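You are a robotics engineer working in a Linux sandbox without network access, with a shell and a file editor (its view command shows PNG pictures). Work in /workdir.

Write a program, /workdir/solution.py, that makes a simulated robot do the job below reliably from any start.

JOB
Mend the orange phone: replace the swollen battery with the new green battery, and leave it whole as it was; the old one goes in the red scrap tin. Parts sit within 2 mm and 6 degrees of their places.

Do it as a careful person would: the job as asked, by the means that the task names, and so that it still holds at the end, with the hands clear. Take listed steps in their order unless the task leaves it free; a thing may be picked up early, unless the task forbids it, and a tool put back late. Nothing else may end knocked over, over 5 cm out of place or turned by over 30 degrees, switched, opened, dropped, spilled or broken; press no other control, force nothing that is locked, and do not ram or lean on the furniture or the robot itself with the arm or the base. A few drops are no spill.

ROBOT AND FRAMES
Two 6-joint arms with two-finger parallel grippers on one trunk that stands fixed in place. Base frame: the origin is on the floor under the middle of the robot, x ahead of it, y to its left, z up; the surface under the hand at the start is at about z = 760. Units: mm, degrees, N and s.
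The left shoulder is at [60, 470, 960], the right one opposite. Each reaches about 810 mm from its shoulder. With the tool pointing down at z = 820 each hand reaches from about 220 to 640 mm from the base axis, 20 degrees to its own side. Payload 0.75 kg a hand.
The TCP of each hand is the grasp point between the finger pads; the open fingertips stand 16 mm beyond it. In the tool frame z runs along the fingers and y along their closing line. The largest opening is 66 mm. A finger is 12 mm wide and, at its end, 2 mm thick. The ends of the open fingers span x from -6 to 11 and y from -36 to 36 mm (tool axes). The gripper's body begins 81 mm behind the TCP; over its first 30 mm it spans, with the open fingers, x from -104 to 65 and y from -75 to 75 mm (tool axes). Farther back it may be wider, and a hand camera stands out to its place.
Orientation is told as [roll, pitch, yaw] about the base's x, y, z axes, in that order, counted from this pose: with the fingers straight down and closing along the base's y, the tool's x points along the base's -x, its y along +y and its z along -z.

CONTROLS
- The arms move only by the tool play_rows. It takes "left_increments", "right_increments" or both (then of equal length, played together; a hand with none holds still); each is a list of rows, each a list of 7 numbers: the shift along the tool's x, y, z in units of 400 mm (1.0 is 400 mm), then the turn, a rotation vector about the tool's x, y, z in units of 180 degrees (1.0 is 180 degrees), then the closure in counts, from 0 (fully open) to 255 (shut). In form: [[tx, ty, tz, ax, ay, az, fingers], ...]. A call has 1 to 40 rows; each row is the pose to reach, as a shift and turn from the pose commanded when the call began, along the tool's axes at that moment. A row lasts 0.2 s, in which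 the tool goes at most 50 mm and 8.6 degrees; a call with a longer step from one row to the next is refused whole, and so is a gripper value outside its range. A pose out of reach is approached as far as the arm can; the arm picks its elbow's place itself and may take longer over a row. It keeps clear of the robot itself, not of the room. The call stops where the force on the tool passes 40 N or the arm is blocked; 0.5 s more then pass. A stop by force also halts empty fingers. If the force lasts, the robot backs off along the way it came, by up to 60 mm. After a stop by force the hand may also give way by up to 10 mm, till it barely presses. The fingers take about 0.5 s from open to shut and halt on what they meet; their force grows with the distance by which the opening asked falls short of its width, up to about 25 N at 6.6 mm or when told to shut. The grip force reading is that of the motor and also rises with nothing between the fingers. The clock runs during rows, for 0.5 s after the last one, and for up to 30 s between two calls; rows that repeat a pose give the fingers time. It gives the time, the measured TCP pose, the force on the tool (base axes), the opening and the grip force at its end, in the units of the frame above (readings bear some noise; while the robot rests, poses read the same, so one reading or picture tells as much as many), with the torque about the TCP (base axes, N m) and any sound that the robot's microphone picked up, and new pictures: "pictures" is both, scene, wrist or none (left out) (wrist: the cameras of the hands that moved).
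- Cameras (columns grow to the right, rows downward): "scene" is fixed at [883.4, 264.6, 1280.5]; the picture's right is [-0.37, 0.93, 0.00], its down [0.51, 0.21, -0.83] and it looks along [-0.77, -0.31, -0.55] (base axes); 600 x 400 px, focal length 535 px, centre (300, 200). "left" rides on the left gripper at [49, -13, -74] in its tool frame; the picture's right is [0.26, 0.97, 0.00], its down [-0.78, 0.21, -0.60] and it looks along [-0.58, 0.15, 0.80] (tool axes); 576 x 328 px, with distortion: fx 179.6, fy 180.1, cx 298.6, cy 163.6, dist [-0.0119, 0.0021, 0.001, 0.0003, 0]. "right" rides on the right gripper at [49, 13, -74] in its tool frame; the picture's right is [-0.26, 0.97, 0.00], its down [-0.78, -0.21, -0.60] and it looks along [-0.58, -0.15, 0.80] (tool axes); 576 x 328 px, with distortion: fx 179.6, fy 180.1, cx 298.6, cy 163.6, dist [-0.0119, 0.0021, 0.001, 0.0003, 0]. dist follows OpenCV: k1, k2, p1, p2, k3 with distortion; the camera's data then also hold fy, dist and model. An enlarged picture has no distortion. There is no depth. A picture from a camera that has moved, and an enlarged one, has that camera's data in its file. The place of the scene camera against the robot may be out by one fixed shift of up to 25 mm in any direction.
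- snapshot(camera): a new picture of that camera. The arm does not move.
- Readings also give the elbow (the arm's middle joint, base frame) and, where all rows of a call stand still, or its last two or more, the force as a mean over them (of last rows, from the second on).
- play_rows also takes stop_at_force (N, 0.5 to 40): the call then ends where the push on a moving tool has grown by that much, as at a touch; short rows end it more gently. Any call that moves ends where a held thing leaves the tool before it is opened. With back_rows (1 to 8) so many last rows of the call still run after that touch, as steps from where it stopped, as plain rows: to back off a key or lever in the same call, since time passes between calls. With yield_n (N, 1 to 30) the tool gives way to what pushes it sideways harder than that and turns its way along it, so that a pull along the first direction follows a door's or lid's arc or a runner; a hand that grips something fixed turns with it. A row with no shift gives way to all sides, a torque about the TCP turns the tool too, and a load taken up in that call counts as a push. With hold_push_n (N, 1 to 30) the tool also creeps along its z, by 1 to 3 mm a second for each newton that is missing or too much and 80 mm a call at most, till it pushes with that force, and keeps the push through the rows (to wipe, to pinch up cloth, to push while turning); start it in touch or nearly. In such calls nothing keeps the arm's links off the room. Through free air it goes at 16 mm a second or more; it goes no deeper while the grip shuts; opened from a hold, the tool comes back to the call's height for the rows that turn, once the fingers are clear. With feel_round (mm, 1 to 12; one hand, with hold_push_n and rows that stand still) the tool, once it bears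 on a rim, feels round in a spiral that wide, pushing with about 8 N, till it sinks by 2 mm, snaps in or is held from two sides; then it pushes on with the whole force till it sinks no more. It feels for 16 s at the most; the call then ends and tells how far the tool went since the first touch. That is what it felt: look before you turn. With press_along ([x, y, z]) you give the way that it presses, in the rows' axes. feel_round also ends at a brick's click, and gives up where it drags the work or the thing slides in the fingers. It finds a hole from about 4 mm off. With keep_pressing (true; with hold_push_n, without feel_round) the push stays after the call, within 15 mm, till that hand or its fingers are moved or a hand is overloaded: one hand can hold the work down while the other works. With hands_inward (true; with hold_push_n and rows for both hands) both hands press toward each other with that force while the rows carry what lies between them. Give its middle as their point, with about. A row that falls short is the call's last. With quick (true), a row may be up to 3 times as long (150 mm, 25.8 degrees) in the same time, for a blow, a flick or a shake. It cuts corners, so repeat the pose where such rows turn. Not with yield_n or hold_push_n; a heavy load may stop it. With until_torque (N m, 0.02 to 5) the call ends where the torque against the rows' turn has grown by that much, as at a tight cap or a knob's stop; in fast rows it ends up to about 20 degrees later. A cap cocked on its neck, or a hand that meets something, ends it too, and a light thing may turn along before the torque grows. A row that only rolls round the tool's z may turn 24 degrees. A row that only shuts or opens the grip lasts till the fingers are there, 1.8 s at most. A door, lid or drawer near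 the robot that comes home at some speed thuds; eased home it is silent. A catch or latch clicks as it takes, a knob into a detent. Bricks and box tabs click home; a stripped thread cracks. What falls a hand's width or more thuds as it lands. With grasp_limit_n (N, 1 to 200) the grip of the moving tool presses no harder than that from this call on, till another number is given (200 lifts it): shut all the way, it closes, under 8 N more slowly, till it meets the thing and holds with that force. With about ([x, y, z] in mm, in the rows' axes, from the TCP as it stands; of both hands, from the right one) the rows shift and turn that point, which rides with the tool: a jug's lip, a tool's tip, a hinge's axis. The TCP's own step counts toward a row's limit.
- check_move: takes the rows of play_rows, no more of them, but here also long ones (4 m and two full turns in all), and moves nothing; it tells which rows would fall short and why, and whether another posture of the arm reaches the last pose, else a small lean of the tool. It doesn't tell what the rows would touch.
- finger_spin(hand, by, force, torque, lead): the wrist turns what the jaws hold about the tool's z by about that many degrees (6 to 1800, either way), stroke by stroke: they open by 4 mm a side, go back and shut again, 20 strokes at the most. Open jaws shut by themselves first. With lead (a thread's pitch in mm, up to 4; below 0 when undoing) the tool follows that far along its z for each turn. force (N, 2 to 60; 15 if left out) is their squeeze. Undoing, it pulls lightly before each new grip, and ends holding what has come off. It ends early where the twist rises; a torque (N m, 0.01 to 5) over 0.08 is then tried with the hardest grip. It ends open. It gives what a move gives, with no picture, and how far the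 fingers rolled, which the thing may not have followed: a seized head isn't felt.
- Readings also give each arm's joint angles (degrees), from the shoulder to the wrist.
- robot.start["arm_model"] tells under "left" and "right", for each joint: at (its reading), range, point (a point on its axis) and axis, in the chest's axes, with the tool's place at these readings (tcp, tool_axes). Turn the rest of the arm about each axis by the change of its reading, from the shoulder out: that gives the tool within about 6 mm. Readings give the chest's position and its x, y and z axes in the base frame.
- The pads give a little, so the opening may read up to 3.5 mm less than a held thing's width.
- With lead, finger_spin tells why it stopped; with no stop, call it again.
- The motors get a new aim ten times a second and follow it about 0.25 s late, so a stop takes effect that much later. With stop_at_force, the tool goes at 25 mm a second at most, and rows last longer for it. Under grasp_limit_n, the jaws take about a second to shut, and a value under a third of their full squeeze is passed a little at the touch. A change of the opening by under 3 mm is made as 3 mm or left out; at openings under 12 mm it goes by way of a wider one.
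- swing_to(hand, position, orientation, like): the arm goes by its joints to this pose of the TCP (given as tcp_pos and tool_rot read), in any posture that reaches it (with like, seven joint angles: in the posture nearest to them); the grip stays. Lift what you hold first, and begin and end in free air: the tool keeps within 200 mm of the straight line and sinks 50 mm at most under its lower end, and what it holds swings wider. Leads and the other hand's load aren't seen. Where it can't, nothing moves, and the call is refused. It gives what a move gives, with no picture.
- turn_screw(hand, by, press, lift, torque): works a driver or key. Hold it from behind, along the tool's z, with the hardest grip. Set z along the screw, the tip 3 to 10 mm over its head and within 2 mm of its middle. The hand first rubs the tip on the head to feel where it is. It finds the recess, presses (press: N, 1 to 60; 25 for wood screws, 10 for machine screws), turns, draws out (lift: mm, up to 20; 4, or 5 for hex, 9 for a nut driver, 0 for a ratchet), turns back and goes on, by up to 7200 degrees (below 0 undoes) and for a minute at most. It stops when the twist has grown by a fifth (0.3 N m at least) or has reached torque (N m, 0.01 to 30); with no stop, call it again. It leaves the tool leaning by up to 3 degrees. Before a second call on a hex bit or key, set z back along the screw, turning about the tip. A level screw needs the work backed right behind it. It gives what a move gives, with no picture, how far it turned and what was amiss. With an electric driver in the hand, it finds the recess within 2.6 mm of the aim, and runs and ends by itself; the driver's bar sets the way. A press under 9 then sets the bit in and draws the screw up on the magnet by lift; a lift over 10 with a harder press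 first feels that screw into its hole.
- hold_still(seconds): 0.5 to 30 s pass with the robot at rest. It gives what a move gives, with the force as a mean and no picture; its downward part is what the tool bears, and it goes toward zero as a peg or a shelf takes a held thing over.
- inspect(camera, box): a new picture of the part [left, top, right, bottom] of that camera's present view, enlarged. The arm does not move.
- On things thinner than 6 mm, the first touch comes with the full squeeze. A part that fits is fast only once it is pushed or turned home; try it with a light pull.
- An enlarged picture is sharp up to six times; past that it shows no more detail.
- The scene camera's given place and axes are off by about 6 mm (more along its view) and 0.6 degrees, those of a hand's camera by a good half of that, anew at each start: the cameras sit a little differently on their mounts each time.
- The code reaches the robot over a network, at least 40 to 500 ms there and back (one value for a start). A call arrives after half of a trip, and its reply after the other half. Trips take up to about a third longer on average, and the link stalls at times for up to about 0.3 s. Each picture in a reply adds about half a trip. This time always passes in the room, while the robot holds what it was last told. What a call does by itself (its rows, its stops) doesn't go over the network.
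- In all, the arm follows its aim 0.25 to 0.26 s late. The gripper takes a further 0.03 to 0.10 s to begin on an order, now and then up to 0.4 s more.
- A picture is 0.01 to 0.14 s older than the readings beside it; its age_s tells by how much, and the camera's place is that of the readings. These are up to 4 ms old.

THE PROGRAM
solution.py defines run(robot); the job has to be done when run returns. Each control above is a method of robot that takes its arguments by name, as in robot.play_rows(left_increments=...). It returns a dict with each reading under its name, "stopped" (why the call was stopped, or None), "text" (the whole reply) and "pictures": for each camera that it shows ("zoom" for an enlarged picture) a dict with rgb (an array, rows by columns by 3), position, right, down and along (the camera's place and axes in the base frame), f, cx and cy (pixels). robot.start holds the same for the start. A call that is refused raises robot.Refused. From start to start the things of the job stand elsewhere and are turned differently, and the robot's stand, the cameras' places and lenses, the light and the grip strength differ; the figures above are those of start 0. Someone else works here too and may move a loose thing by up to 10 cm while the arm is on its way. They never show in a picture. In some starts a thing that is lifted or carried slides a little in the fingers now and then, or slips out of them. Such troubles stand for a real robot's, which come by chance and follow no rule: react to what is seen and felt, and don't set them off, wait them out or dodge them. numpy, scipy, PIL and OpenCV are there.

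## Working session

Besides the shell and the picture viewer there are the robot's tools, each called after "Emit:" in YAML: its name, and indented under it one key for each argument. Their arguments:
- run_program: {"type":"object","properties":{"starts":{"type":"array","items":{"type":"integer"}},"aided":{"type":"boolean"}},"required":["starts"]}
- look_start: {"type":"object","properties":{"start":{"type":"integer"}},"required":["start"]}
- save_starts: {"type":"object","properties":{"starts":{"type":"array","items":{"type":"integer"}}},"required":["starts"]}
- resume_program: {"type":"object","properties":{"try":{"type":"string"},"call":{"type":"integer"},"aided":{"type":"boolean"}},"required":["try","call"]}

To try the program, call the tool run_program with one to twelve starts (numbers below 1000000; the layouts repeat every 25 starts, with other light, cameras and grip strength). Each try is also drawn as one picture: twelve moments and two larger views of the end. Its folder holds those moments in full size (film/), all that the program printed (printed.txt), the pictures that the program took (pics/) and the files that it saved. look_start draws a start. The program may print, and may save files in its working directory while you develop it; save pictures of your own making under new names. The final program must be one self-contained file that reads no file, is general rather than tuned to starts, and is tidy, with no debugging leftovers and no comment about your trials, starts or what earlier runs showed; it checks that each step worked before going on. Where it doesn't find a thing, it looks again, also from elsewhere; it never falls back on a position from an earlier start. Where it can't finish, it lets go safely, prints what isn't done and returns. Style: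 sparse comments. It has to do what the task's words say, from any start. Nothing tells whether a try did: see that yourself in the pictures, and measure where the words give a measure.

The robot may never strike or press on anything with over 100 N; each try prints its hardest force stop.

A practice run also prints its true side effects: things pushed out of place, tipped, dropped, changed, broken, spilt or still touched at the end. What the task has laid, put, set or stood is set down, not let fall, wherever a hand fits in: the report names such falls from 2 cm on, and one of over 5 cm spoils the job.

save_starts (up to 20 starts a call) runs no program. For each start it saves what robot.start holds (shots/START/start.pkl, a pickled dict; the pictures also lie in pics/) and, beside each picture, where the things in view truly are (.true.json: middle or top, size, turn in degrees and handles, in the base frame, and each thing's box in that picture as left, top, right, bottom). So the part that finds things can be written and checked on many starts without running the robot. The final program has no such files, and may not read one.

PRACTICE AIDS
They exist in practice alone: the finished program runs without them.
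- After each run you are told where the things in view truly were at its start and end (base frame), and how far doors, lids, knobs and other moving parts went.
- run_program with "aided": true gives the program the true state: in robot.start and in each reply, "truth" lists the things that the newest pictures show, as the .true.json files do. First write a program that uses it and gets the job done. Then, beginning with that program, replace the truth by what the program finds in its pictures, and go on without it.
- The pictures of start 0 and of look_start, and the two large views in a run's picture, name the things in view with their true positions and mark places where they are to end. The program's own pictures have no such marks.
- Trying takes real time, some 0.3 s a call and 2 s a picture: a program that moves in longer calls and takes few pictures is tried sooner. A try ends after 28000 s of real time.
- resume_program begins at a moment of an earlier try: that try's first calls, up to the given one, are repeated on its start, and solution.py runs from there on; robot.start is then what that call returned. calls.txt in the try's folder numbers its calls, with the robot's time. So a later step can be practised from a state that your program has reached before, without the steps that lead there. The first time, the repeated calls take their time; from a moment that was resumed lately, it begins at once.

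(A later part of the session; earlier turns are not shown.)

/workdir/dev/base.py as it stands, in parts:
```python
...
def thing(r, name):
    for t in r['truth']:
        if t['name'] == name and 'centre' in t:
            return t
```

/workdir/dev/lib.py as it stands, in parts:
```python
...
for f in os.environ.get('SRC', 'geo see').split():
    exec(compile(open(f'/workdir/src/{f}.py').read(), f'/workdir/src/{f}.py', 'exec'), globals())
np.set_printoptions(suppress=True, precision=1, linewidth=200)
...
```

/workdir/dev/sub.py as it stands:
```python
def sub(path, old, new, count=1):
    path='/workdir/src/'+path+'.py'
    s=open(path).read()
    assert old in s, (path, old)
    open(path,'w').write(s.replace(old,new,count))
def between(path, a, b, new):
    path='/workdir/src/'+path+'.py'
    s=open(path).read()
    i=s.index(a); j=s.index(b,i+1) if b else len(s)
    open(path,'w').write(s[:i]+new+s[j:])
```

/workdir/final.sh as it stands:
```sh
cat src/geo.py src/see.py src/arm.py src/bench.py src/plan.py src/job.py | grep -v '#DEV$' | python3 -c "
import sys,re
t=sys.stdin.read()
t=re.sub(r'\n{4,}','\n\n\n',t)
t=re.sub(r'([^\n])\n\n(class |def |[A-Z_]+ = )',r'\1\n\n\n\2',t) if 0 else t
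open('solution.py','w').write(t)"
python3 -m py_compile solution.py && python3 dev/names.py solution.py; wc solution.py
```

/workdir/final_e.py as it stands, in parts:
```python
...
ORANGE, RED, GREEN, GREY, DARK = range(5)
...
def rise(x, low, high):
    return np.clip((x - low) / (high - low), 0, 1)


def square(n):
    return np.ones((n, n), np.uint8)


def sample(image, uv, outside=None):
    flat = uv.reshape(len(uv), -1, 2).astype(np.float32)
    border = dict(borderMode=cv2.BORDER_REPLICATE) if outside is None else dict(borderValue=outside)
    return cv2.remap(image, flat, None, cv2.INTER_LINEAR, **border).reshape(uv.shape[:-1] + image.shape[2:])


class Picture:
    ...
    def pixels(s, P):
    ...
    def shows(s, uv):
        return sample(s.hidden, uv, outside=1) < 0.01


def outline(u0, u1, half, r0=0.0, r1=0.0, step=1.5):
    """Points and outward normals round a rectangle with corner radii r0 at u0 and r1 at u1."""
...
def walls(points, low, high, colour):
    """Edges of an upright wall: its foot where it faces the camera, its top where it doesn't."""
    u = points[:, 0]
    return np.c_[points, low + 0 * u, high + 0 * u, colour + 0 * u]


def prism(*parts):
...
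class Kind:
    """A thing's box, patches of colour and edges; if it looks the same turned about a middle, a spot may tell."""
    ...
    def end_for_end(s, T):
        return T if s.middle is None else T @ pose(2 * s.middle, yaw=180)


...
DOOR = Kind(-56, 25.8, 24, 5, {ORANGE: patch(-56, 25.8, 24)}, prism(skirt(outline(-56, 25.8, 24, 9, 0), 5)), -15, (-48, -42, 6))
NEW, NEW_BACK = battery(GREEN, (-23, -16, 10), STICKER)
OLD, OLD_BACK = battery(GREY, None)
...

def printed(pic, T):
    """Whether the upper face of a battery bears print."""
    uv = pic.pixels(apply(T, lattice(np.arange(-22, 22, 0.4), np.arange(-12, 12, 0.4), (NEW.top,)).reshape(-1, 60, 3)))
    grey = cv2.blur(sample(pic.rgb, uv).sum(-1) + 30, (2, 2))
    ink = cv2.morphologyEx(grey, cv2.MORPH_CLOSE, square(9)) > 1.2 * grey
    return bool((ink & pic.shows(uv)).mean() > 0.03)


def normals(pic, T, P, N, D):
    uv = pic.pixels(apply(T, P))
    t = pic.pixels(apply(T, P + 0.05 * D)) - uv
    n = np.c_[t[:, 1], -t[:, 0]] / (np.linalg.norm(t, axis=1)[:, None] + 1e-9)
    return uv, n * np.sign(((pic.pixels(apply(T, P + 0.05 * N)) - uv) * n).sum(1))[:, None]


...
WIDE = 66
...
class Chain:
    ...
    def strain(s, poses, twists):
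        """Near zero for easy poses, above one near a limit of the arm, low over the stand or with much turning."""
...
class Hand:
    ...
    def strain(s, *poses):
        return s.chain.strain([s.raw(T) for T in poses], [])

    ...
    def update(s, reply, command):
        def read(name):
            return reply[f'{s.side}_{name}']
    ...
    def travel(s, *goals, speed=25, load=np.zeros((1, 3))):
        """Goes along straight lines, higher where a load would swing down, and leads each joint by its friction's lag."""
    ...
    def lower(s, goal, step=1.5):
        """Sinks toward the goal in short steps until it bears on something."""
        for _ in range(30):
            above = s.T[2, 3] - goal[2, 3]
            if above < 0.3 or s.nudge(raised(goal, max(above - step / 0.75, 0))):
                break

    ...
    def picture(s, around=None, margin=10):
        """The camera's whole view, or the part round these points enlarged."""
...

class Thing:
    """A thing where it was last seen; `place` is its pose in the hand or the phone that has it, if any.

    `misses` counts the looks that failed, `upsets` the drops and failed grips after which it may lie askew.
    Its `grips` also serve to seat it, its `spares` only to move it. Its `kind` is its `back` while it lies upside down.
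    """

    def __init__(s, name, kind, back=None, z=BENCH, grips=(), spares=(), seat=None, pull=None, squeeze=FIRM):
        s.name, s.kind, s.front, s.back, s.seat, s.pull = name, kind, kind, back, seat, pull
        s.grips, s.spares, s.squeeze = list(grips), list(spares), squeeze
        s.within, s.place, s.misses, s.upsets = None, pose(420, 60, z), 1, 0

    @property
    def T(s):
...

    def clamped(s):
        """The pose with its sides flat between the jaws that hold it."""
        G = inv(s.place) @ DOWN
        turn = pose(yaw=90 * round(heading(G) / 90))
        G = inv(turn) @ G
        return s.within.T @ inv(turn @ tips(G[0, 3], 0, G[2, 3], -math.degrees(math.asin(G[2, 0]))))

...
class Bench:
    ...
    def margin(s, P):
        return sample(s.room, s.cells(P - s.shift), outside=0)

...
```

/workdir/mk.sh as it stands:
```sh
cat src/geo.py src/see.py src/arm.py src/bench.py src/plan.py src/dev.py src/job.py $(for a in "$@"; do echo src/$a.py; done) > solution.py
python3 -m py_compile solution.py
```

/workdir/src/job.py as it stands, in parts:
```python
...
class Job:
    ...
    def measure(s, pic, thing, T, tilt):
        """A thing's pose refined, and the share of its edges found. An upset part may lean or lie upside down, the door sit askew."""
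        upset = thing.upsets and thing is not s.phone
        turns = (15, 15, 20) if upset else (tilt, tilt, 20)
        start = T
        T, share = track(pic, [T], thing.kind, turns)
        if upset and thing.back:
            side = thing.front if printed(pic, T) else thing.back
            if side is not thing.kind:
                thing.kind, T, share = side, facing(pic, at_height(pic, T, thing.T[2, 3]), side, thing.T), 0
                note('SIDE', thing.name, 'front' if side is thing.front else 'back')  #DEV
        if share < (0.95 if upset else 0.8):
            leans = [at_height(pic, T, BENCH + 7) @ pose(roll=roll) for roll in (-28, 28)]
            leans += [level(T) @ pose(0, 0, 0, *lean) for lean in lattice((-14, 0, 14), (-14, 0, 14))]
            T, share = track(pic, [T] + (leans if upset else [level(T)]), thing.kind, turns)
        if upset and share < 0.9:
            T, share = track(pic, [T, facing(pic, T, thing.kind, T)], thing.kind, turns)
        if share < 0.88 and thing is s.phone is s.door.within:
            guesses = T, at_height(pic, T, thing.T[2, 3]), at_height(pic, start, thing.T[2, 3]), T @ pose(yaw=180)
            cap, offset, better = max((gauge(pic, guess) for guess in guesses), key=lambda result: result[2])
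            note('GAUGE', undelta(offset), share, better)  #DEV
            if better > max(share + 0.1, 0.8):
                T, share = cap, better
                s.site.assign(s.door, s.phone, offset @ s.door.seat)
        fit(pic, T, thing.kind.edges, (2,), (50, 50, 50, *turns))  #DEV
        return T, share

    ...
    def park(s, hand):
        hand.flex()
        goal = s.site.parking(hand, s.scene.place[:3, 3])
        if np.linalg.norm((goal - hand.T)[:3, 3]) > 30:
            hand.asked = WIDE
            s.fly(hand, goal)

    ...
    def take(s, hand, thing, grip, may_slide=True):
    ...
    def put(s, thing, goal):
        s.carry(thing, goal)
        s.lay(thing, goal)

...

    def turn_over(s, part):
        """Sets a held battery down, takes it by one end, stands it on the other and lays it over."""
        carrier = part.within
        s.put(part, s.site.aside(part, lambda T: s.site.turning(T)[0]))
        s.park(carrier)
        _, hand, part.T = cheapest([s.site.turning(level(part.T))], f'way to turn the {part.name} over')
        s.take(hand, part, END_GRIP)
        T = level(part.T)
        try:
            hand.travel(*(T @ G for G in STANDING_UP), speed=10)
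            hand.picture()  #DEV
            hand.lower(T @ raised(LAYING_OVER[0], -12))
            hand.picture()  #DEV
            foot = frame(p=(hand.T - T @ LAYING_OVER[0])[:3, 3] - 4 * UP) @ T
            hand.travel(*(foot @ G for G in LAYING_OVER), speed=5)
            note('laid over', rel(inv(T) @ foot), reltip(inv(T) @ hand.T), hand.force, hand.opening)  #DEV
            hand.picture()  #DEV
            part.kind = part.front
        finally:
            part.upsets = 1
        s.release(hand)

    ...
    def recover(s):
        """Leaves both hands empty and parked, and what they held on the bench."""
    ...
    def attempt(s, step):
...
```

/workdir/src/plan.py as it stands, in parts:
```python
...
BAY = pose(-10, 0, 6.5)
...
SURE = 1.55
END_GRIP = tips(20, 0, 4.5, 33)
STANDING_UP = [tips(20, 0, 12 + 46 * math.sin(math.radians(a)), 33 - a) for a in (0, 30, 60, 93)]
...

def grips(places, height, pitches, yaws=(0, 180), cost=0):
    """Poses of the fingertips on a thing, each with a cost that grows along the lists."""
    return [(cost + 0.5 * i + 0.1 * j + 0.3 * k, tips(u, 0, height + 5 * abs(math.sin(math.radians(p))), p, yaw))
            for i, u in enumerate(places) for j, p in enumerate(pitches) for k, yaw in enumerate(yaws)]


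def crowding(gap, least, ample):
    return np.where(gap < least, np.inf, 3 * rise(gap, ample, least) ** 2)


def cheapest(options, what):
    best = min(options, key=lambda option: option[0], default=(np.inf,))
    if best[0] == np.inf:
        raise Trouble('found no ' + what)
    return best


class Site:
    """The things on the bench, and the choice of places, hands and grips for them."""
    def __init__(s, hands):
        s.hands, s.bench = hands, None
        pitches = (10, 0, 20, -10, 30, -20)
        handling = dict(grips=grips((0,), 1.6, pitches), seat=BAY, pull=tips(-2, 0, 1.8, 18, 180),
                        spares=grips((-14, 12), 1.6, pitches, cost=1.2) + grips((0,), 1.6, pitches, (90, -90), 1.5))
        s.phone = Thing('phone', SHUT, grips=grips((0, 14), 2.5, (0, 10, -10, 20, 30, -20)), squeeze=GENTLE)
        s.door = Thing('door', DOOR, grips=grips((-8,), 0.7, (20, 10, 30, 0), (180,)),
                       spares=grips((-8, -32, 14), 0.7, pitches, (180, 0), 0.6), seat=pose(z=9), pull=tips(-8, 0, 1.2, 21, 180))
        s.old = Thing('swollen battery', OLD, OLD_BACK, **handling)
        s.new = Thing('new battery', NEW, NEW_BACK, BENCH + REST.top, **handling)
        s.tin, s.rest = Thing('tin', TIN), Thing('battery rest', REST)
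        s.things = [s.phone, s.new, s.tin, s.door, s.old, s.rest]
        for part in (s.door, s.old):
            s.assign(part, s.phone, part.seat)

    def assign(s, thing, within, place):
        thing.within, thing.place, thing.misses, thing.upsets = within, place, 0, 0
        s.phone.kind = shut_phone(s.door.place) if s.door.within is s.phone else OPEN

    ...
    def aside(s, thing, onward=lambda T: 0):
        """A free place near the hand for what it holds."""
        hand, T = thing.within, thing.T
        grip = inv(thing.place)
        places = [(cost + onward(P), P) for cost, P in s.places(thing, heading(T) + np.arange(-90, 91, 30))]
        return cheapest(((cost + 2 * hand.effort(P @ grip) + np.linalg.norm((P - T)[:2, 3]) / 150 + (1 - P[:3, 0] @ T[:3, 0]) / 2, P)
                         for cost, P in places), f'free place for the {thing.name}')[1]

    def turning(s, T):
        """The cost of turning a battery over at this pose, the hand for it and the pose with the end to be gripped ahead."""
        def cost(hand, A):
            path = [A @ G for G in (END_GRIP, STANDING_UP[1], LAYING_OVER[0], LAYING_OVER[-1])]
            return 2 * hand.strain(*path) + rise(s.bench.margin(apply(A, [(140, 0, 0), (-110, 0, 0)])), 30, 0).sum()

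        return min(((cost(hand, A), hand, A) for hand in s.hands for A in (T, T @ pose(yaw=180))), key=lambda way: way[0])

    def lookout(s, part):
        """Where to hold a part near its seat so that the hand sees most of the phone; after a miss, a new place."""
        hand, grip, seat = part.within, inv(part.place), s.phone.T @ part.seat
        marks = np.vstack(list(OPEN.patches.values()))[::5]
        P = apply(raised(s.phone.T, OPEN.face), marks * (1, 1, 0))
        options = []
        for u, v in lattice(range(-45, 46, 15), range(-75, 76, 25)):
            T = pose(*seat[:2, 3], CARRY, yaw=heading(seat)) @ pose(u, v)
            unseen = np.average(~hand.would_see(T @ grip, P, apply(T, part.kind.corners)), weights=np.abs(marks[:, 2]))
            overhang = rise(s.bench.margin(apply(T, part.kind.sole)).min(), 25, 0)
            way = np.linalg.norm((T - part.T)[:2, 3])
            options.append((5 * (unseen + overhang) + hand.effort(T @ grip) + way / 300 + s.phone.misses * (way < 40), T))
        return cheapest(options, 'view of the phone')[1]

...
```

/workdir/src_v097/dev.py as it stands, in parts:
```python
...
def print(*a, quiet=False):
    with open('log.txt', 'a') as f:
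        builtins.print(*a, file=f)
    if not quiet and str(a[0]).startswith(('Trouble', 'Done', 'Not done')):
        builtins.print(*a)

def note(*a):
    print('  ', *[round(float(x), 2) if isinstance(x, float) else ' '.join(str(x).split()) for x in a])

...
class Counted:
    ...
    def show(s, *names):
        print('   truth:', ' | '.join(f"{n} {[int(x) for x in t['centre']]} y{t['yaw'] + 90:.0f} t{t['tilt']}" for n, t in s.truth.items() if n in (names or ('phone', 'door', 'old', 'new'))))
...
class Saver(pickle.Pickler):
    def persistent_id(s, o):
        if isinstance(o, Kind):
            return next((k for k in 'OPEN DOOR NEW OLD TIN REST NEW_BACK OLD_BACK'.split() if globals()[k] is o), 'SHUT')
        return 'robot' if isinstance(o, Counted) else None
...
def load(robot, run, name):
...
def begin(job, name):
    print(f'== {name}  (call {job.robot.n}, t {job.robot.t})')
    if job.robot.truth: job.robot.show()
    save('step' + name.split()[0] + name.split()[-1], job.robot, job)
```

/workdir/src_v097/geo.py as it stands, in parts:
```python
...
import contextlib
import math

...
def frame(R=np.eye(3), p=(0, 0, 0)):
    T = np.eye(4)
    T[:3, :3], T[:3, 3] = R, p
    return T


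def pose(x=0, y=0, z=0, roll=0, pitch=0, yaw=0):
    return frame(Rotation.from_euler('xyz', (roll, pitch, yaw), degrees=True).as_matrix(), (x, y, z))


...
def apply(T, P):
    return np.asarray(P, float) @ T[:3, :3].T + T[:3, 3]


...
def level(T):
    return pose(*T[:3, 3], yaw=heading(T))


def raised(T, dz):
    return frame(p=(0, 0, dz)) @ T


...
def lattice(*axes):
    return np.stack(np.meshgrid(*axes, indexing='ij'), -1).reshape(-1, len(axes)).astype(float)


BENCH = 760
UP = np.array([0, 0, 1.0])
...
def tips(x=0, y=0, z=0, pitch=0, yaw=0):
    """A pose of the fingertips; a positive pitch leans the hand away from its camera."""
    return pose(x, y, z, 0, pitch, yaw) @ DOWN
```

```bash
cd /workdir && python3 - <<'E'
exec(open('/workdir/dev/sub.py').read())
between('see','def printed(pic, T):','def normals(','''def printed(pic, T, u0, u1, half):
    """The share of this patch of a part's upper face that is seen to bear print, and the share that shows at all."""
    us, vs = np.arange(u0, u1, 0.4), np.arange(-half, half, 0.4)
    uv = pic.pixels(apply(T, lattice(us, vs, (NEW.top,)).reshape(len(us), -1, 3)))
    grey = cv2.blur(sample(pic.rgb, uv).sum(-1) + 30, (2, 2))
    ink = cv2.morphologyEx(grey, cv2.MORPH_CLOSE, square(9)) > 1.2 * grey
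    return (ink & pic.shows(uv)).mean(), pic.shows(uv).mean()


''')
sub('see','NEW, NEW_BACK =','''STRAIGHTS = np.array([point for point in outline(-56, 25.8, 24, 9, 9) if 0 in point[2:]])
DOOR_BACK = Kind(-56, 25.8, 24, 5, DOOR.patches, prism(walls(STRAIGHTS, 0, 5, ORANGE)), -15)
NEW, NEW_BACK =''')
for f in ('see','bench'):
    if 'class Thing' in open(f'/workdir/src/{f}.py').read(): F=f
sub(F,'''    Its `grips` also serve to seat it, its `spares` only to move it. Its `kind` is its `back` while it lies upside down.
''','''    Its `grips` also serve to seat it, its `spares` only to move it. Its `kind` is its `back` while it lies upside down,
    which shows in that its `prints`, the patches that bear print on its front, are blank.
''')
sub(F,'back=None, z=BENCH, grips=(), spares=(),','back=None, z=BENCH, prints=(), grips=(), spares=(),')
sub(F,'s.grips, s.spares, s.squeeze = list(grips), list(spares), squeeze','s.prints, s.grips, s.spares, s.squeeze = prints, list(grips), list(spares), squeeze')
sub(F,'''    def clamped(s):''','''    def upper_side(s, pic, T):
        ink, shown = np.transpose([printed(pic, T, *where) for where in s.prints])
        return s.front if ink.max() > 0.03 else s.back if shown.min() > 0.5 else s.kind

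    def clamped(s):''')
between('plan','END_GRIP =','\n\ndef grips(','')
sub('plan','def crowding(','''@functools.cache
def somersault(kind):
    """The fingertips' poses that grip a flat part by one end, that stand it on the other and that lay it over."""
    u, stand = kind.middle + min(kind.high[0] - kind.middle - 6.5, 26), kind.high[0] - 6.5
    arm = u - kind.low[0] - 0.5
    up = [tips(stand, 0, 12 + arm * math.sin(math.radians(a)), 33 - a) for a in (0, 30, 60, 93)]
    over = [tips(stand + 2 + arm * math.cos(a), 0, arm * math.sin(a), math.degrees(a) / 4 - 83)
            for a in np.linspace(math.radians(93), math.pi - math.asin(12 / arm), 7)]
    return tips(u, 0, 4.5, 33), up, over


def crowding(''')
sub('plan',"seat=BAY, pull=tips(-2, 0, 1.8, 18, 180),","seat=BAY, pull=tips(-2, 0, 1.8, 18, 180), prints=[(-22, 22, 12)],")
sub('plan',"Thing('door', DOOR, grips","Thing('door', DOOR, DOOR_BACK, prints=[(-51, -39, 9), (9, 21, 9)], grips")
between('plan','    def turning(s, T):','    def lookout(','''    def turning(s, kind, T):
        """The cost of turning a part over at this pose, the hand for it and the pose with the end to be gripped ahead."""
        def cost(hand, A):
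            path = [A @ G for G in (grip, up[1], over[0], over[-1])]
            return 2 * hand.strain(*path) + rise(s.bench.margin(apply(A, [(140, 0, 0), (kind.low[0] - 84, 0, 0)])), 30, 0).sum()

        grip, up, over = somersault(kind)
        return min(((cost(hand, A), hand, A) for hand in s.hands for A in (T, kind.end_for_end(T))), key=lambda way: way[0])

''')
sub('job','side = thing.front if printed(pic, T) else thing.back','side = thing.upper_side(pic, T)')
between('job','    def turn_over(s, part):','            note(\'laid over\'','''    def turn_over(s, part):
        """Sets a held part down, takes it by one end, stands it on the other and lays it over."""
        carrier, (grip, up, over) = part.within, somersault(part.back)
        s.put(part, s.site.aside(part, lambda T: s.site.turning(part.back, T)[0]))
        s.park(carrier)
        _, hand, part.T = cheapest([s.site.turning(part.back, level(part.T))], f'way to turn the {part.name} over')
        s.take(hand, part, grip)
        T = level(part.T)
        try:
            hand.travel(*(T @ G for G in up), speed=10)
            hand.picture()  #DEV
            hand.lower(T @ raised(over[0], -12))
            hand.picture()  #DEV
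            foot = frame(p=(hand.T - T @ over[0])[:3, 3] - 4 * UP) @ T
            hand.travel(*(foot @ G for G in over), speed=5)
''')
sub('geo','import math','import functools\nimport math')
s=open('/workdir/src/dev.py').read().replace("NEW_BACK OLD_BACK'","NEW_BACK OLD_BACK DOOR_BACK'"); open('/workdir/src/dev.py','w').write(s)
E
head -14 src/geo.py; head -12 src/plan.py
cat > src/x22.py <<'E'


def run(robot):
    now = robot.start
    robot, job = load(robot, '105_start135', 'steprefitdoor')
    robot.n = 255
    for h in job.hands:
        h.update(now, None)
        h.asked = WIDE
    fresh = Site(job.hands)
    for a, b in zip(job.site.things, fresh.things):
        a.prints, a.back = b.prints, b.back
    job.door.T, job.door.upsets = pose(400.4, 77.8, 761.4, 27.6, 9, 106.4), 2
    for name, step in [('refit the door', job.close_phone), ('put the phone back', job.put_back)]:
        begin(job, name)
        if not job.attempt(step):
            print('Not done:', name)
            return
    print('Done.')
ATTEMPTS = 6
E
sed -n 252,258p runs/105_start135/calls.txt; sh mk.sh x22
```

```text
"""Replaces the swollen battery of the orange phone.

Lengths are in mm and angles in degrees. A thing's frame lies at the middle of its underside,
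x toward the lens or the contacts; the door's frame is the phone's, raised to the deck.
"""
import contextlib
import functools
import math

import cv2
import numpy as np
from scipy.spatial.transform import Rotation




HOLD = tips(30, 0, 3.5, 32)
BAY = pose(-10, 0, 6.5)
CARRY = BENCH + 36
PLAY = 11
SURE = 1.55


def grips(places, height, pitches, yaws=(0, 180), cost=0):
    """Poses of the fingertips on a thing, each with a cost that grows along the lists."""
    return [(cost + 0.5 * i + 0.1 * j + 0.3 * k, tips(u, 0, height + 5 * abs(math.sin(math.radians(p))), p, yaw))
252 300.8 s play_rows
253 300.9 s inspect
254 302.6 s play_rows
255 307.6 s play_rows
256 307.7 s snapshot
257 313.8 s play_rows
258 313.8 s snapshot
```

Emit:
resume_program:
  try: "105_start135"
  call: 255
  aided: true

```text
start 135: the program ran to its end; ended at 588 s after 244 calls; force stops 0; side effects: none; picture: runs/106_start135/film.png
truly, at the start (base frame, mm): orange phone middle [422.0, 70.0, 767.0], turned -136.0 degrees; new green battery middle [393.0, -68.0, 779.0], turned -70.0 degrees; orange battery door middle [411.0, 81.0, 772.0], turned -136.0 degrees; red scrap tin top [433.0, 219.0, 764.0], turned -81.0 degrees; red scrap tin middle [433.0, 219.0, 771.0], turned -81.0 degrees; battery rest middle [393.0, -68.0, 768.0], turned -70.0 degrees; scrap tray middle [610.0, 210.0, 775.0], turned -87.0 degrees; scrap circuit board middle [610.0, 211.0, 765.0], turned -87.0 degrees; scrap circuit board middle [607.0, 267.0, 765.0], turned -87.0 degrees; flat screwdriver middle [612.0, -74.0, 765.0], turned 4.0 degrees; star screwdriver middle [612.0, -102.0, 765.0], turned 1.0 degrees; scrap circuit board middle [613.0, 155.0, 765.0], turned -87.0 degrees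; cross-head screwdriver middle [612.0, -130.0, 765.0], turned -2.0 degrees; plastic pry tool middle [610.0, -35.0, 762.0], turned 2.0 degrees; cleaning brush middle [620.0, -195.0, 768.0], turned 0.0 degrees; small steel dish middle [650.0, -275.0, 774.0], turned -90.0 degrees
truly, at the end (base frame, mm): orange phone middle [421.0, 66.0, 767.0], turned -136.0 degrees; orange battery door middle [411.0, 77.0, 772.0], turned -136.0 degrees; swollen battery middle [440.0, 217.0, 767.0], turned 100.0 degrees; red scrap tin top [434.0, 218.0, 764.0], turned -80.0 degrees; red scrap tin middle [434.0, 218.0, 771.0], turned -80.0 degrees; battery rest middle [393.0, -68.0, 768.0], turned -70.0 degrees; scrap tray middle [610.0, 210.0, 775.0], turned -87.0 degrees; scrap circuit board middle [607.0, 267.0, 765.0], turned -87.0 degrees; scrap circuit board middle [610.0, 211.0, 765.0], turned -87.0 degrees; cleaning brush middle [620.0, -195.0, 768.0], turned 0.0 degrees; scrap circuit board middle [613.0, 155.0, 765.0], turned -87.0 degrees; cross-head screwdriver middle [612.0, -130.0, 765.0], turned -2.0 degrees; black test lead plug middle [595.0, -474.0, 797.0], turned -90.0 degrees; star screwdriver middle [612.0, -102.0, 765.0], turned 1.0 degrees; small steel dish middle [650.0, -275.0, 774.0], turned -90.0 degrees; red test lead plug middle [595.0, -506.0, 797.0], turned -90.0 degrees
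truly, parts that move: kitchen scale tare button slides from 0 (shut) to 2 (open) mm: -0 at the start, -0 to -0 on the way, -0 at the end; multimeter dial turns from 0 (shut) to 100 (open) degrees: 0 at the start, 0 to 0 on the way, 0 at the end
Trouble: the door lay upside down
Trouble: the door lies elsewhere
Done.
```

```bash
cd /workdir && cat $(ls -d runs/* | tail -1)/log.txt | grep -v "settled\|press\|misfit" | sed 's/ q \[.*open/ open/' | cut -c1-150 | head -60
```

```text
== refit the door  (call 255, t 307.6)
   truth: phone [344, 52, 767] y-84 t0 | new [343, 62, 769] y-84 t0 | door [419, 92, 762] y99 t180 | old [440, 217, 767] y190 t0
CHECKPOINT steprefitdoor 255
   #256 scene door MOVED to [413.3 108.6 761.4 0. 0. 97.6] from [400.4 77.8 761.4 27.6 9. 106.4] 0
   fetch door left [ -8. 0. 0.7 0. 0. 180. ] 0.38
   #258 left wide door at [412.1 106.6 753.7 -0.2 -0.5 102.3] tip [ -8.9 2.5 57. -0.2 -0.6 174.9] [[0.91, 0.89]]
   SIDE door back
   #259 left zoom door at [411.9 106.9 755. -1.6 -3. 102.3] tip [ -6.8 1.1 56.1 -1.4 -3.2 175. ] 0.91
   #263 left zoom door at [411.6 107.2 755. -0.3 -3.5 102.5] tip [ -8.7 0.6 11.1 1.5 -0.4 179.7] 0.78
   #269 left zoom door at [411.5 107.1 752.9 -1.6 -1.3 102.7] tip [ -7.8 -0.4 2.1 -1.4 2.1 180. ] 0.95
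   #275 left zoom door at [412.3 107.2 753.4 -1.3 -1.7 102.9] tip [ -8.6 0.7 1.5 0.3 -0.6 179.9] 0.9
   #277 left zoom door at [410.6 105.8 752.5 -5.3 0. 103. ] tip [ -8.4 -0.1 2. -3.8 1. 179.4] 0.85
   #280 left held door at [428. 77.7 799.7 3.8 -1.5 179.2] tip [ -8.8 0.1 0.8 0. -0.5 179.8] 0.88
   left lowered 11 [ 1.6 -1.3 6.2 -0.5 -0.5 -0.1] F [ 3.4 -2.7 12.1]
   #297 left wide door at [429.1 76.1 753.8 0.3 0.2 179.1] tip [ -10.4 1.1 62.5 -0.4 -0.9 -179.6] [[0.93, 0.88]]
   #298 left zoom door at [429.1 75.5 755.1 0.4 0.2 179.1] tip [ -10.4 0.6 61.2 -0.3 -0.9 -179.6] 0.84
   fetch door left [ -8. 0. 1.6 0. 10. 180. ] 1.38
   #301 left wide door at [429.9 75.2 755.4 0.2 0.3 178.4] tip [ -5.2 1.9 48.2 -0.3 10. -179.7] [[0.97, 0.9]]
   #302 left zoom door at [429.3 74.5 757. -0. -0. 178.7] tip [ -5.6 1. 46.7 -0.6 9.7 179.9] 0.96
   #305 left zoom door at [429.5 74.5 756.8 -0.1 -0. 179. ] tip [ -7.1 0.4 12.1 0.1 9.9 179.2] 0.9
   #308 left zoom door at [429.7 74.1 756.9 -0.1 -0. 179.1] tip [ -6.8 -1. 1.3 0.2 10. 179.8] 0.9
   #310 left zoom door at [430. 74.7 757. -0.1 -0. 178.9] tip [ -6.6 0. 1.1 0.1 10.4 -179.9] 0.87
   #313 left held door at [ 322.8 177.1 802.7 1. -0.2 -121.4] tip [ -6.6 0. 1.3 0. 10.4 -179.9] 0.88
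   left lowered 8 [ 0.5 -0.8 8. -0.3 -0.1 -0.2] F [-1.7 0.5 6.4]
   #327 left wide door at [ 318.6 178.7 756.5 0.3 -0.1 -122.2] tip [ -4.7 4.1 66.1 -1. 10.6 -179.7] [[0.97, 1.0]]
   #328 left zoom door at [ 318.7 178.1 757.2 0.1 0.3 -122.3] tip [ -5.5 3.6 65.5 -1.1 11. -179.7] 1.0
   #331 left wide door at [347.4 203.4 758.2 -0.2 -0.4 58.2] tip [ 2.5 10.1 51.6 -0.5 33.6 -1.1] [[0.95, 1.0]]
   #332 left zoom door at [347.7 203. 760.4 -0.4 -1.8 58.3] tip [ 4. 10.3 49.4 -0.3 35. -1. ] 1.0
   #336 left zoom door at [346.7 201.7 758.6 -0.6 -2. 58.5] tip [12. 0.5 12.2 0. 33.1 -0.2] 1.0
   #338 left zoom door at [347.1 201.6 758.5 -0.7 -2.1 58.6] tip [11.6 -0.5 9.8 -0.7 33.5 -1.1] 1.0
   left lowered 4 [ 1.2 -0.1 16.8 -0.4 -0. -0.3] F [-5. 5.5 17.3]
   drawn 20 [-0.3 0.2 10.7]
   #353 left wide door at [335.8 211.6 757.5 -0.2 -0.1 58.7] tip [ 6.5 3.8 54.5 -0.5 33.4 -0.7] [[0.98, 0.97]]
   #354 left zoom door at [336.3 210.9 759.7 -0.2 -1.7 59.2] tip [ 8.3 4.5 52.1 -0.5 35. -1.2] 1.0
   #358 left zoom door at [335.3 210.5 758.1 -0.3 -1.9 59.5] tip [11.4 -2.4 10.9 -0. 33.1 -0.2] 1.0
   #360 left zoom door at [335.2 210.7 758.1 -0.5 -2.2 59.5] tip [10.9 -0.2 4.4 0.5 33.5 -0.2] 1.0
   #362 left zoom door at [335.5 210.4 758.2 -0.7 -2.3 59.2] tip [11.1 -0. 3.9 0.6 33.7 0.3] 1.0
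   left lowered 8 [ 0. -0.1 -1. 0.1 0.3 -0. ] F [-0.5 -1.2 1. ]
   laid over [ -0.1 -0.1 -17. 0. 0. 0. ] [-48.1 -1.2 -1.8 -0.4 -40.7 -0.4] [-0.5 -2.3 2.8] 46.8
Trouble: the door lay upside down
   at call 378 [('left', array([310.5, 166.3, 818.5]), 57.6, array([ 0.9,  0.2, -2.2])), ('right', array([ 302.6, -282.1,  968. ]), 66.0, array([ 1.6,
   truth: phone [344, 52, 767] y-84 t0 | new [343, 62, 769] y-84 t0 | door [339, 187, 762] y237 t0 | old [440, 217, 767] y190 t0
   #380 scene door MOVED to [ 324.8 178.1 758.2 0. 0. -124.4] from [335.5 210.4 758.2 -0.7 -2.3 59.2] 0
   fetch door left [ -8. 0. 2.4 0. 20. 180. ] 1.93
   #382 left wide door at [ 323.9 179.2 747.4 -0.3 -0. -118.4] tip [-21.9 -4.5 61.1 1.4 22.3 -2.3] [[0.88, 1.0]]
   #383 left zoom door at [ 323.8 179.3 747.2 0.3 1.1 -118. ] tip [-23. -3.5 61. 0.7 21.2 -2.9] 0.99
   #385 left wide door at [ 337.7 172. 758.6 0.2 0.9 -117.7] tip [ -6.4 -16.9 38.7 -0.5 20.2 179.1] [[0.83, 1.0]]
   #386 left zoom door at [ 337.6 172. 758.6 1.1 0.5 -117.6] tip [ -6.1 -16.2 39. 0.5 19.7 179.3] 1.0
Trouble: the door lies elsewhere
   at call 386 [('left', array([325.3, 185. , 797.3]), 58.8, array([-0.1,  0. ,  1.8])), ('right', array([ 302.6, -282.1,  968. ]), 66.0, array([ 0.9,
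   truth: phone [344, 52, 767] y-84 t0 | new [343, 62, 769] y-84 t0 | door [339, 187, 762] y237 t0 | old [440, 217, 767] y190 t0
   fetch door left [ 14. 0. 1.6 0. 10. 180. ] 1.76
   #391 left wide door at [ 330.2 172.1 757.2 0. 0.3 -118. ] tip [ 15. 6.4 50.2 -1.3 10.2 179.7] [[0.98, 1.0]]
   #392 left zoom door at [ 330.3 172.1 757. 0.2 -0.2 -118. ] tip [ 15.5 6.4 50.3 -1.1 9.7 179.7] 1.0
   #395 left zoom door at [ 331.2 173. 756.8 0. 0.5 -117.6] tip [ 16.1 -2.1 11.5 0.1 10.5 179.4] 0.99
   #400 left zoom door at [ 331.7 172.7 756.5 -0.2 0.7 -117.5] tip [ 13.3 0.4 2.1 -0.3 10.2 -179.8] 1.0
   #402 left zoom door at [ 331.2 172.5 756.6 0.4 0.4 -117.1] tip [ 13.4 0. 2. 0.2 9.9 179.9] 0.97
   #405 left held door at [428. 46.3 796.9 0.1 -2.7 -90.5] tip [ 12.7 0. 2.7 0. 7.1 179.9] 0.88
   left lowered 6 [ 1.5 -0.9 8.5 -0.4 -0.2 0.2] F [ 2.6 -0.9 12.1]
   #417 left wide door at [429.9 49.8 758.2 -0.3 -0.8 -90.4] tip [ 12.6 -1.7 59.8 -0.8 6.5 -179.5] [[0.97, 1.0]]
```

```bash
cd /workdir && grep -h -B1 "laid over" runs/*/log.txt | grep -v "^--" | cut -c1-130 | tail -24; python3 - <<'E'
import cv2,numpy as np,glob
d='/workdir/runs/106_start135/'
P=sorted(glob.glob(d+'pics/*.png'))
i=[k for k in range(len(P)-2) if all('left' in p for p in P[k:k+3])][0]
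fs=[d+f'fit{n}_door_zoom.jpg' for n in (263,277,298)]+P[i:i+3]
ims=[cv2.resize(cv2.imread(f),(576,328),interpolation=cv2.INTER_AREA) for f in fs]
cv2.imwrite('/workdir/pics/f135.png',np.vstack([np.hstack(ims[i:i+2]) for i in (0,2,4)]))
E
```

```text
   right lowered 5 [-0.2 2.6 3.3 0.3 1.1 -0.6] F [-5. -1.9 11.7]
   laid over [ 2.5 -0.6 -12.7 0. 0. 0. ] [-17.8 -6.6 12.1 -1.9 -42.3 1. ] [ 0. -1.8 3.1] 32.9
   right lowered 6 [-0. 1.2 2.5 0.1 0.7 -0.4] F [-5.7 -2.4 9.3]
   laid over [ 1.2 -0.4 -13.5 0. 0. 0. ] [-18.8 -4.2 11.7 -1.3 -42.7 0.8] [-1. 0.3 4.3] 32.9
   left lowered 8 [-0.1 -1.6 5.6 -0.6 0.9 0.5] F [-2.8 1.4 12.7]
   laid over [ 1.6 0.2 -10.4 0. 0. 0. ] [-21.8 7.5 10.1 1.9 -42.5 -0.6] [1.5 2.3 3.9] 32.9
   left lowered 3 [ 0.7 -1. 18.9 -0.3 -0.7 -0.3] F [ 1.3 -3.5 9.5]
   laid over [-0.7 -1. 2.9 0. 0. 0. ] [-25.1 0.2 19. -0.6 -41.8 0.2] [ 1. -3.8 0.2] 32.8
   left lowered 2 [-0.1 0.5 18.4 0.5 0.1 0.1] F [-3.5 0.9 13.9]
   laid over [0.4 0.2 2.4 0. 0. 0. ] [-24.5 2. 19.2 -0.4 -41.8 0.2] [-0.6 -3.4 0.8] 32.8
   left lowered 6 [ 0.4 -0. 7.1 -0.2 0.1 0.1] F [-2.4 3.8 10.7]
   laid over [-0.2 0.4 -8.9 0. 0. 0. ] [-33.9 10.2 17.3 2.6 -41.7 0. ] [ 0.8 6.8 10. ] 33.3
   right lowered 5 [-1.1 0.5 11. -0.5 -0.6 0.4] F [-2.6 2.4 12.8]
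   laid over [-1. -0.7 -5. 0. 0. 0. ] [-25.1 1.7 11.6 0.7 -41.7 -0.2] [1.9 3.8 0.4] 32.7
   right lowered 4 [ 0.6 -1.3 11.7 -0.4 0.2 -0.2] F [-3.8 -6.8 10.4]
   laid over [ 1.4 -0. -4.3 0. 0. 0. ] [-27.5 2.4 13.7 1. -41.3 0.2] [ 1.1 4.5 -0.1] 32.7
   left lowered 9 [ 0.5 -0.8 1.7 -0.1 0.4 0.4] F [ 0.7 2. 10.3]
   laid over [ 0.3 0.9 -14.3 0. 0. 0. ] [-23.3 3.9 3.5 1. -42.2 -0.3] [4.3 0.3 0. ] 33.0
   right lowered 3 [ 1.4 0.1 24.7 0. -0.4 0. ] F [2.9 3.5 8.3]
   laid over [0.3 1.3 8.7 0. 0. 0. ] [-26.3 8.1 36.1 2.2 -40.6 -2. ] [0.1 0.7 2.2] 33.3
   right lowered 7 [-1.7 -0.9 -3.5 -0.3 0.5 0. ] F [-2.4 -0.6 0.6]
   laid over [ 0.4 1.9 -19.5 0. 0. 0. ] [-22.6 -2.4 0.8 -1.2 -41.8 0.6] [ 2.5 -0.1 0.5] 33.0
   left lowered 8 [ 0. -0.1 -1. 0.1 0.3 -0. ] F [-0.5 -1.2 1. ]
   laid over [ -0.1 -0.1 -17. 0. 0. 0. ] [-48.1 -1.2 -1.8 -0.4 -40.7 -0.4] [-0.5 -2.3 2.8] 46.8
```

View /workdir/pics/f135.png

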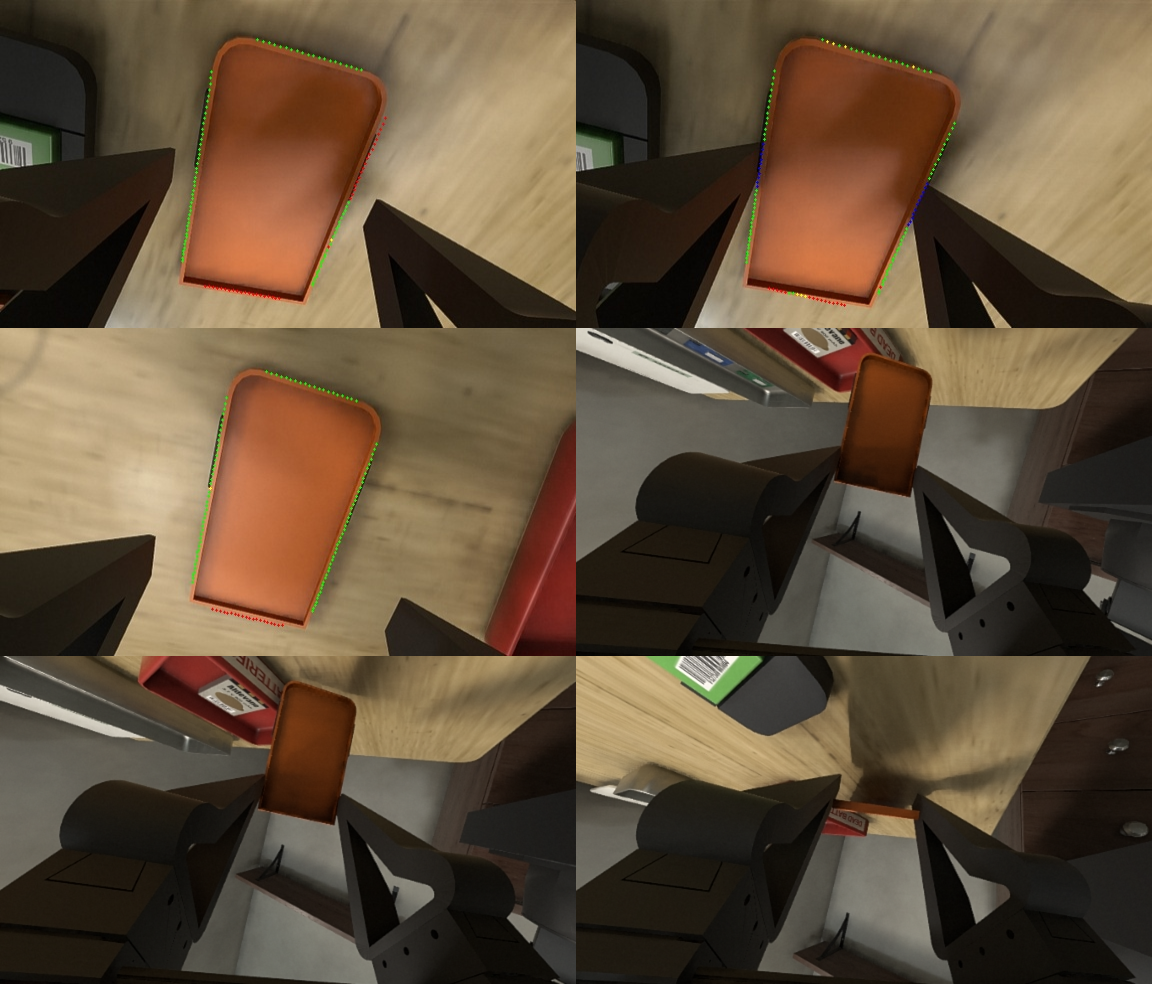

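```bash
cd /workdir && python3 - <<'E'
exec(open('/workdir/dev/sub.py').read())
sub('job','raised(over[0], -12)','raised(over[0], -18)')
E
sed -n 111,118p runs/098_start254/calls.txt; tail -2 runs/104_start254/calls.txt
cat > src/x23.py <<'E'


def run(robot):
    now = robot.start
    robot, job = load(robot, '105_start254', 'steptakedoor')
    for h in job.hands:
        h.update(now, None)
    for a, b in zip(job.site.things, Site(job.hands).things):
        a.prints, a.back = b.prints, b.back
    job.home = level(job.phone.T)
    job.phone.T = pose(338, 52, BENCH, yaw=-78)
    worker = job.hands[0]
    if worker.opening < 50:
        for h in job.hands:
            h.asked, h.span = 0, 48
        worker.travel(frame(p=(7, -3, -11)) @ worker.T, speed=5)
        note(worker.force, job.hands[1].force)
        worker.picture()
        robot.show()
        job.recover()
    else:
        job.site.assign(job.door, None, pose(442, 45, BENCH + 9, yaw=-112))
    for name, step in [('take off the door', job.open_phone), ('put the swollen battery in the tin', job.scrap_old)]:
        begin(job, name)
        if not job.attempt(step):
            print('Not done:', name)
            return
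    print('Done.')
ATTEMPTS = 4
E
sh mk.sh x23
```

```text
111 140.7 s play_rows
112 142.1 s play_rows
113 142.2 s snapshot
114 142.5 s inspect
115 146.6 s play_rows
116 146.6 s snapshot
117 151.3 s play_rows
118 151.4 s snapshot
117 149.4 s play_rows
118 150.3 s play_rows
```

Emit:
resume_program:
  try: "098_start254"
  call: 115
  aided: true

```text
start 254: the program ran to its end; ended at 294 s after 123 calls; force stops 0; side effects: none; picture: runs/107_start254/film.png
truly, at the start (base frame, mm): orange phone middle [425.0, 42.0, 767.0], turned -72.0 degrees; new green battery middle [408.0, -69.0, 779.0], turned -75.0 degrees; orange battery door middle [410.0, 37.0, 772.0], turned -72.0 degrees; red scrap tin top [464.0, 205.0, 764.0], turned -100.0 degrees; battery rest middle [408.0, -69.0, 768.0], turned -75.0 degrees; red scrap tin middle [464.0, 205.0, 771.0], turned -100.0 degrees; cross-head screwdriver middle [612.0, -130.0, 765.0], turned -2.0 degrees; star screwdriver middle [612.0, -102.0, 765.0], turned 1.0 degrees; flat screwdriver middle [612.0, -74.0, 765.0], turned 4.0 degrees; cleaning brush middle [620.0, -195.0, 768.0], turned 0.0 degrees; plastic pry tool middle [610.0, -35.0, 762.0], turned 2.0 degrees; scrap circuit board middle [613.0, 155.0, 765.0], turned -87.0 degrees; scrap tray middle [610.0, 210.0, 775.0], turned -87.0 degrees; scrap circuit board middle [610.0, 211.0, 765.0], turned -87.0 degrees; scrap circuit board middle [607.0, 267.0, 765.0], turned -87.0 degrees; small steel dish middle [650.0, -275.0, 774.0], turned -90.0 degrees
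truly, at the end (base frame, mm): orange phone middle [433.0, 38.0, 767.0], turned 158.0 degrees; new green battery middle [408.0, -69.0, 779.0], turned -75.0 degrees; orange battery door middle [352.0, 80.0, 762.0], turned 156.0 degrees; swollen battery middle [464.0, 207.0, 767.0], turned 110.0 degrees; red scrap tin top [464.0, 206.0, 764.0], turned -100.0 degrees; red scrap tin middle [464.0, 206.0, 771.0], turned -100.0 degrees; battery rest middle [408.0, -69.0, 768.0], turned -75.0 degrees; cross-head screwdriver middle [612.0, -130.0, 765.0], turned -2.0 degrees; scrap circuit board middle [607.0, 267.0, 765.0], turned -87.0 degrees; cleaning brush middle [620.0, -195.0, 768.0], turned 0.0 degrees; star screwdriver middle [612.0, -102.0, 765.0], turned 1.0 degrees; scrap tray middle [610.0, 210.0, 775.0], turned -87.0 degrees; scrap circuit board middle [610.0, 211.0, 765.0], turned -87.0 degrees; scrap circuit board middle [613.0, 155.0, 765.0], turned -87.0 degrees; small steel dish middle [650.0, -275.0, 774.0], turned -90.0 degrees; black test lead middle [660.0, -382.0, 765.0]
Trouble: the phone came along with its door
Done.
```

Emit:
resume_program:
  try: "104_start254"
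  call: 118
  aided: true

```text
start 254: the program ran to its end; ended at 308 s after 125 calls; force stops 1, the hardest at 45 N; side effects: none; picture: runs/108_start254/film.png
truly, at the start (base frame, mm): orange phone middle [425.0, 42.0, 767.0], turned -72.0 degrees; new green battery middle [408.0, -69.0, 779.0], turned -75.0 degrees; orange battery door middle [410.0, 37.0, 772.0], turned -72.0 degrees; red scrap tin top [464.0, 205.0, 764.0], turned -100.0 degrees; battery rest middle [408.0, -69.0, 768.0], turned -75.0 degrees; red scrap tin middle [464.0, 205.0, 771.0], turned -100.0 degrees; cross-head screwdriver middle [612.0, -130.0, 765.0], turned -2.0 degrees; star screwdriver middle [612.0, -102.0, 765.0], turned 1.0 degrees; flat screwdriver middle [612.0, -74.0, 765.0], turned 4.0 degrees; cleaning brush middle [620.0, -195.0, 768.0], turned 0.0 degrees; plastic pry tool middle [610.0, -35.0, 762.0], turned 2.0 degrees; scrap circuit board middle [613.0, 155.0, 765.0], turned -87.0 degrees; scrap tray middle [610.0, 210.0, 775.0], turned -87.0 degrees; scrap circuit board middle [610.0, 211.0, 765.0], turned -87.0 degrees; scrap circuit board middle [607.0, 267.0, 765.0], turned -87.0 degrees; small steel dish middle [650.0, -275.0, 774.0], turned -90.0 degrees
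truly, at the end (base frame, mm): orange phone middle [328.0, 49.0, 767.0], turned -171.0 degrees; new green battery middle [408.0, -69.0, 779.0], turned -75.0 degrees; orange battery door middle [442.0, 59.0, 762.0], turned 158.0 degrees; swollen battery middle [466.0, 205.0, 767.0], turned 111.0 degrees; red scrap tin top [464.0, 205.0, 764.0], turned -100.0 degrees; red scrap tin middle [464.0, 205.0, 771.0], turned -100.0 degrees; battery rest middle [408.0, -69.0, 768.0], turned -75.0 degrees; cross-head screwdriver middle [612.0, -130.0, 765.0], turned -2.0 degrees; cleaning brush middle [620.0, -195.0, 768.0], turned 0.0 degrees; scrap circuit board middle [607.0, 267.0, 765.0], turned -87.0 degrees; star screwdriver middle [612.0, -102.0, 765.0], turned 1.0 degrees; scrap tray middle [610.0, 210.0, 775.0], turned -87.0 degrees; scrap circuit board middle [610.0, 211.0, 765.0], turned -87.0 degrees; scrap circuit board middle [613.0, 155.0, 765.0], turned -87.0 degrees; small steel dish middle [650.0, -275.0, 774.0], turned -90.0 degrees; black test lead middle [660.0, -382.0, 765.0]
Done.
```

```bash
cd /workdir && sh final.sh && cp solution.py final_f.py && cp -r src src_v108 && grep -c "held thing left\|has slipped" runs/*/printed.txt | grep -v ":0" | sed 's/.*start//; s/.printed.txt//' | sort -n | tr '\n' ' '; sh mk.sh
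```

```text
undefined []
unused ['_', '__init__', 'run']
attrs never read []
attrs unknown []
 1641  9685 74503 solution.py
0:3 5:1 104:1 112:1 114:1 119:1 126:1 128:2 131:1 135:3 137:1 147:1 152:1 154:4 155:2 163:2 179:1 182:2 185:1 185:2 186:1 186:1 186:1 187:1 187:1 187:3 195:1 195:2 196:1 196:2 200:1 203:1 204:1 208:1 212:1 213:1 214:1 263:1 
```

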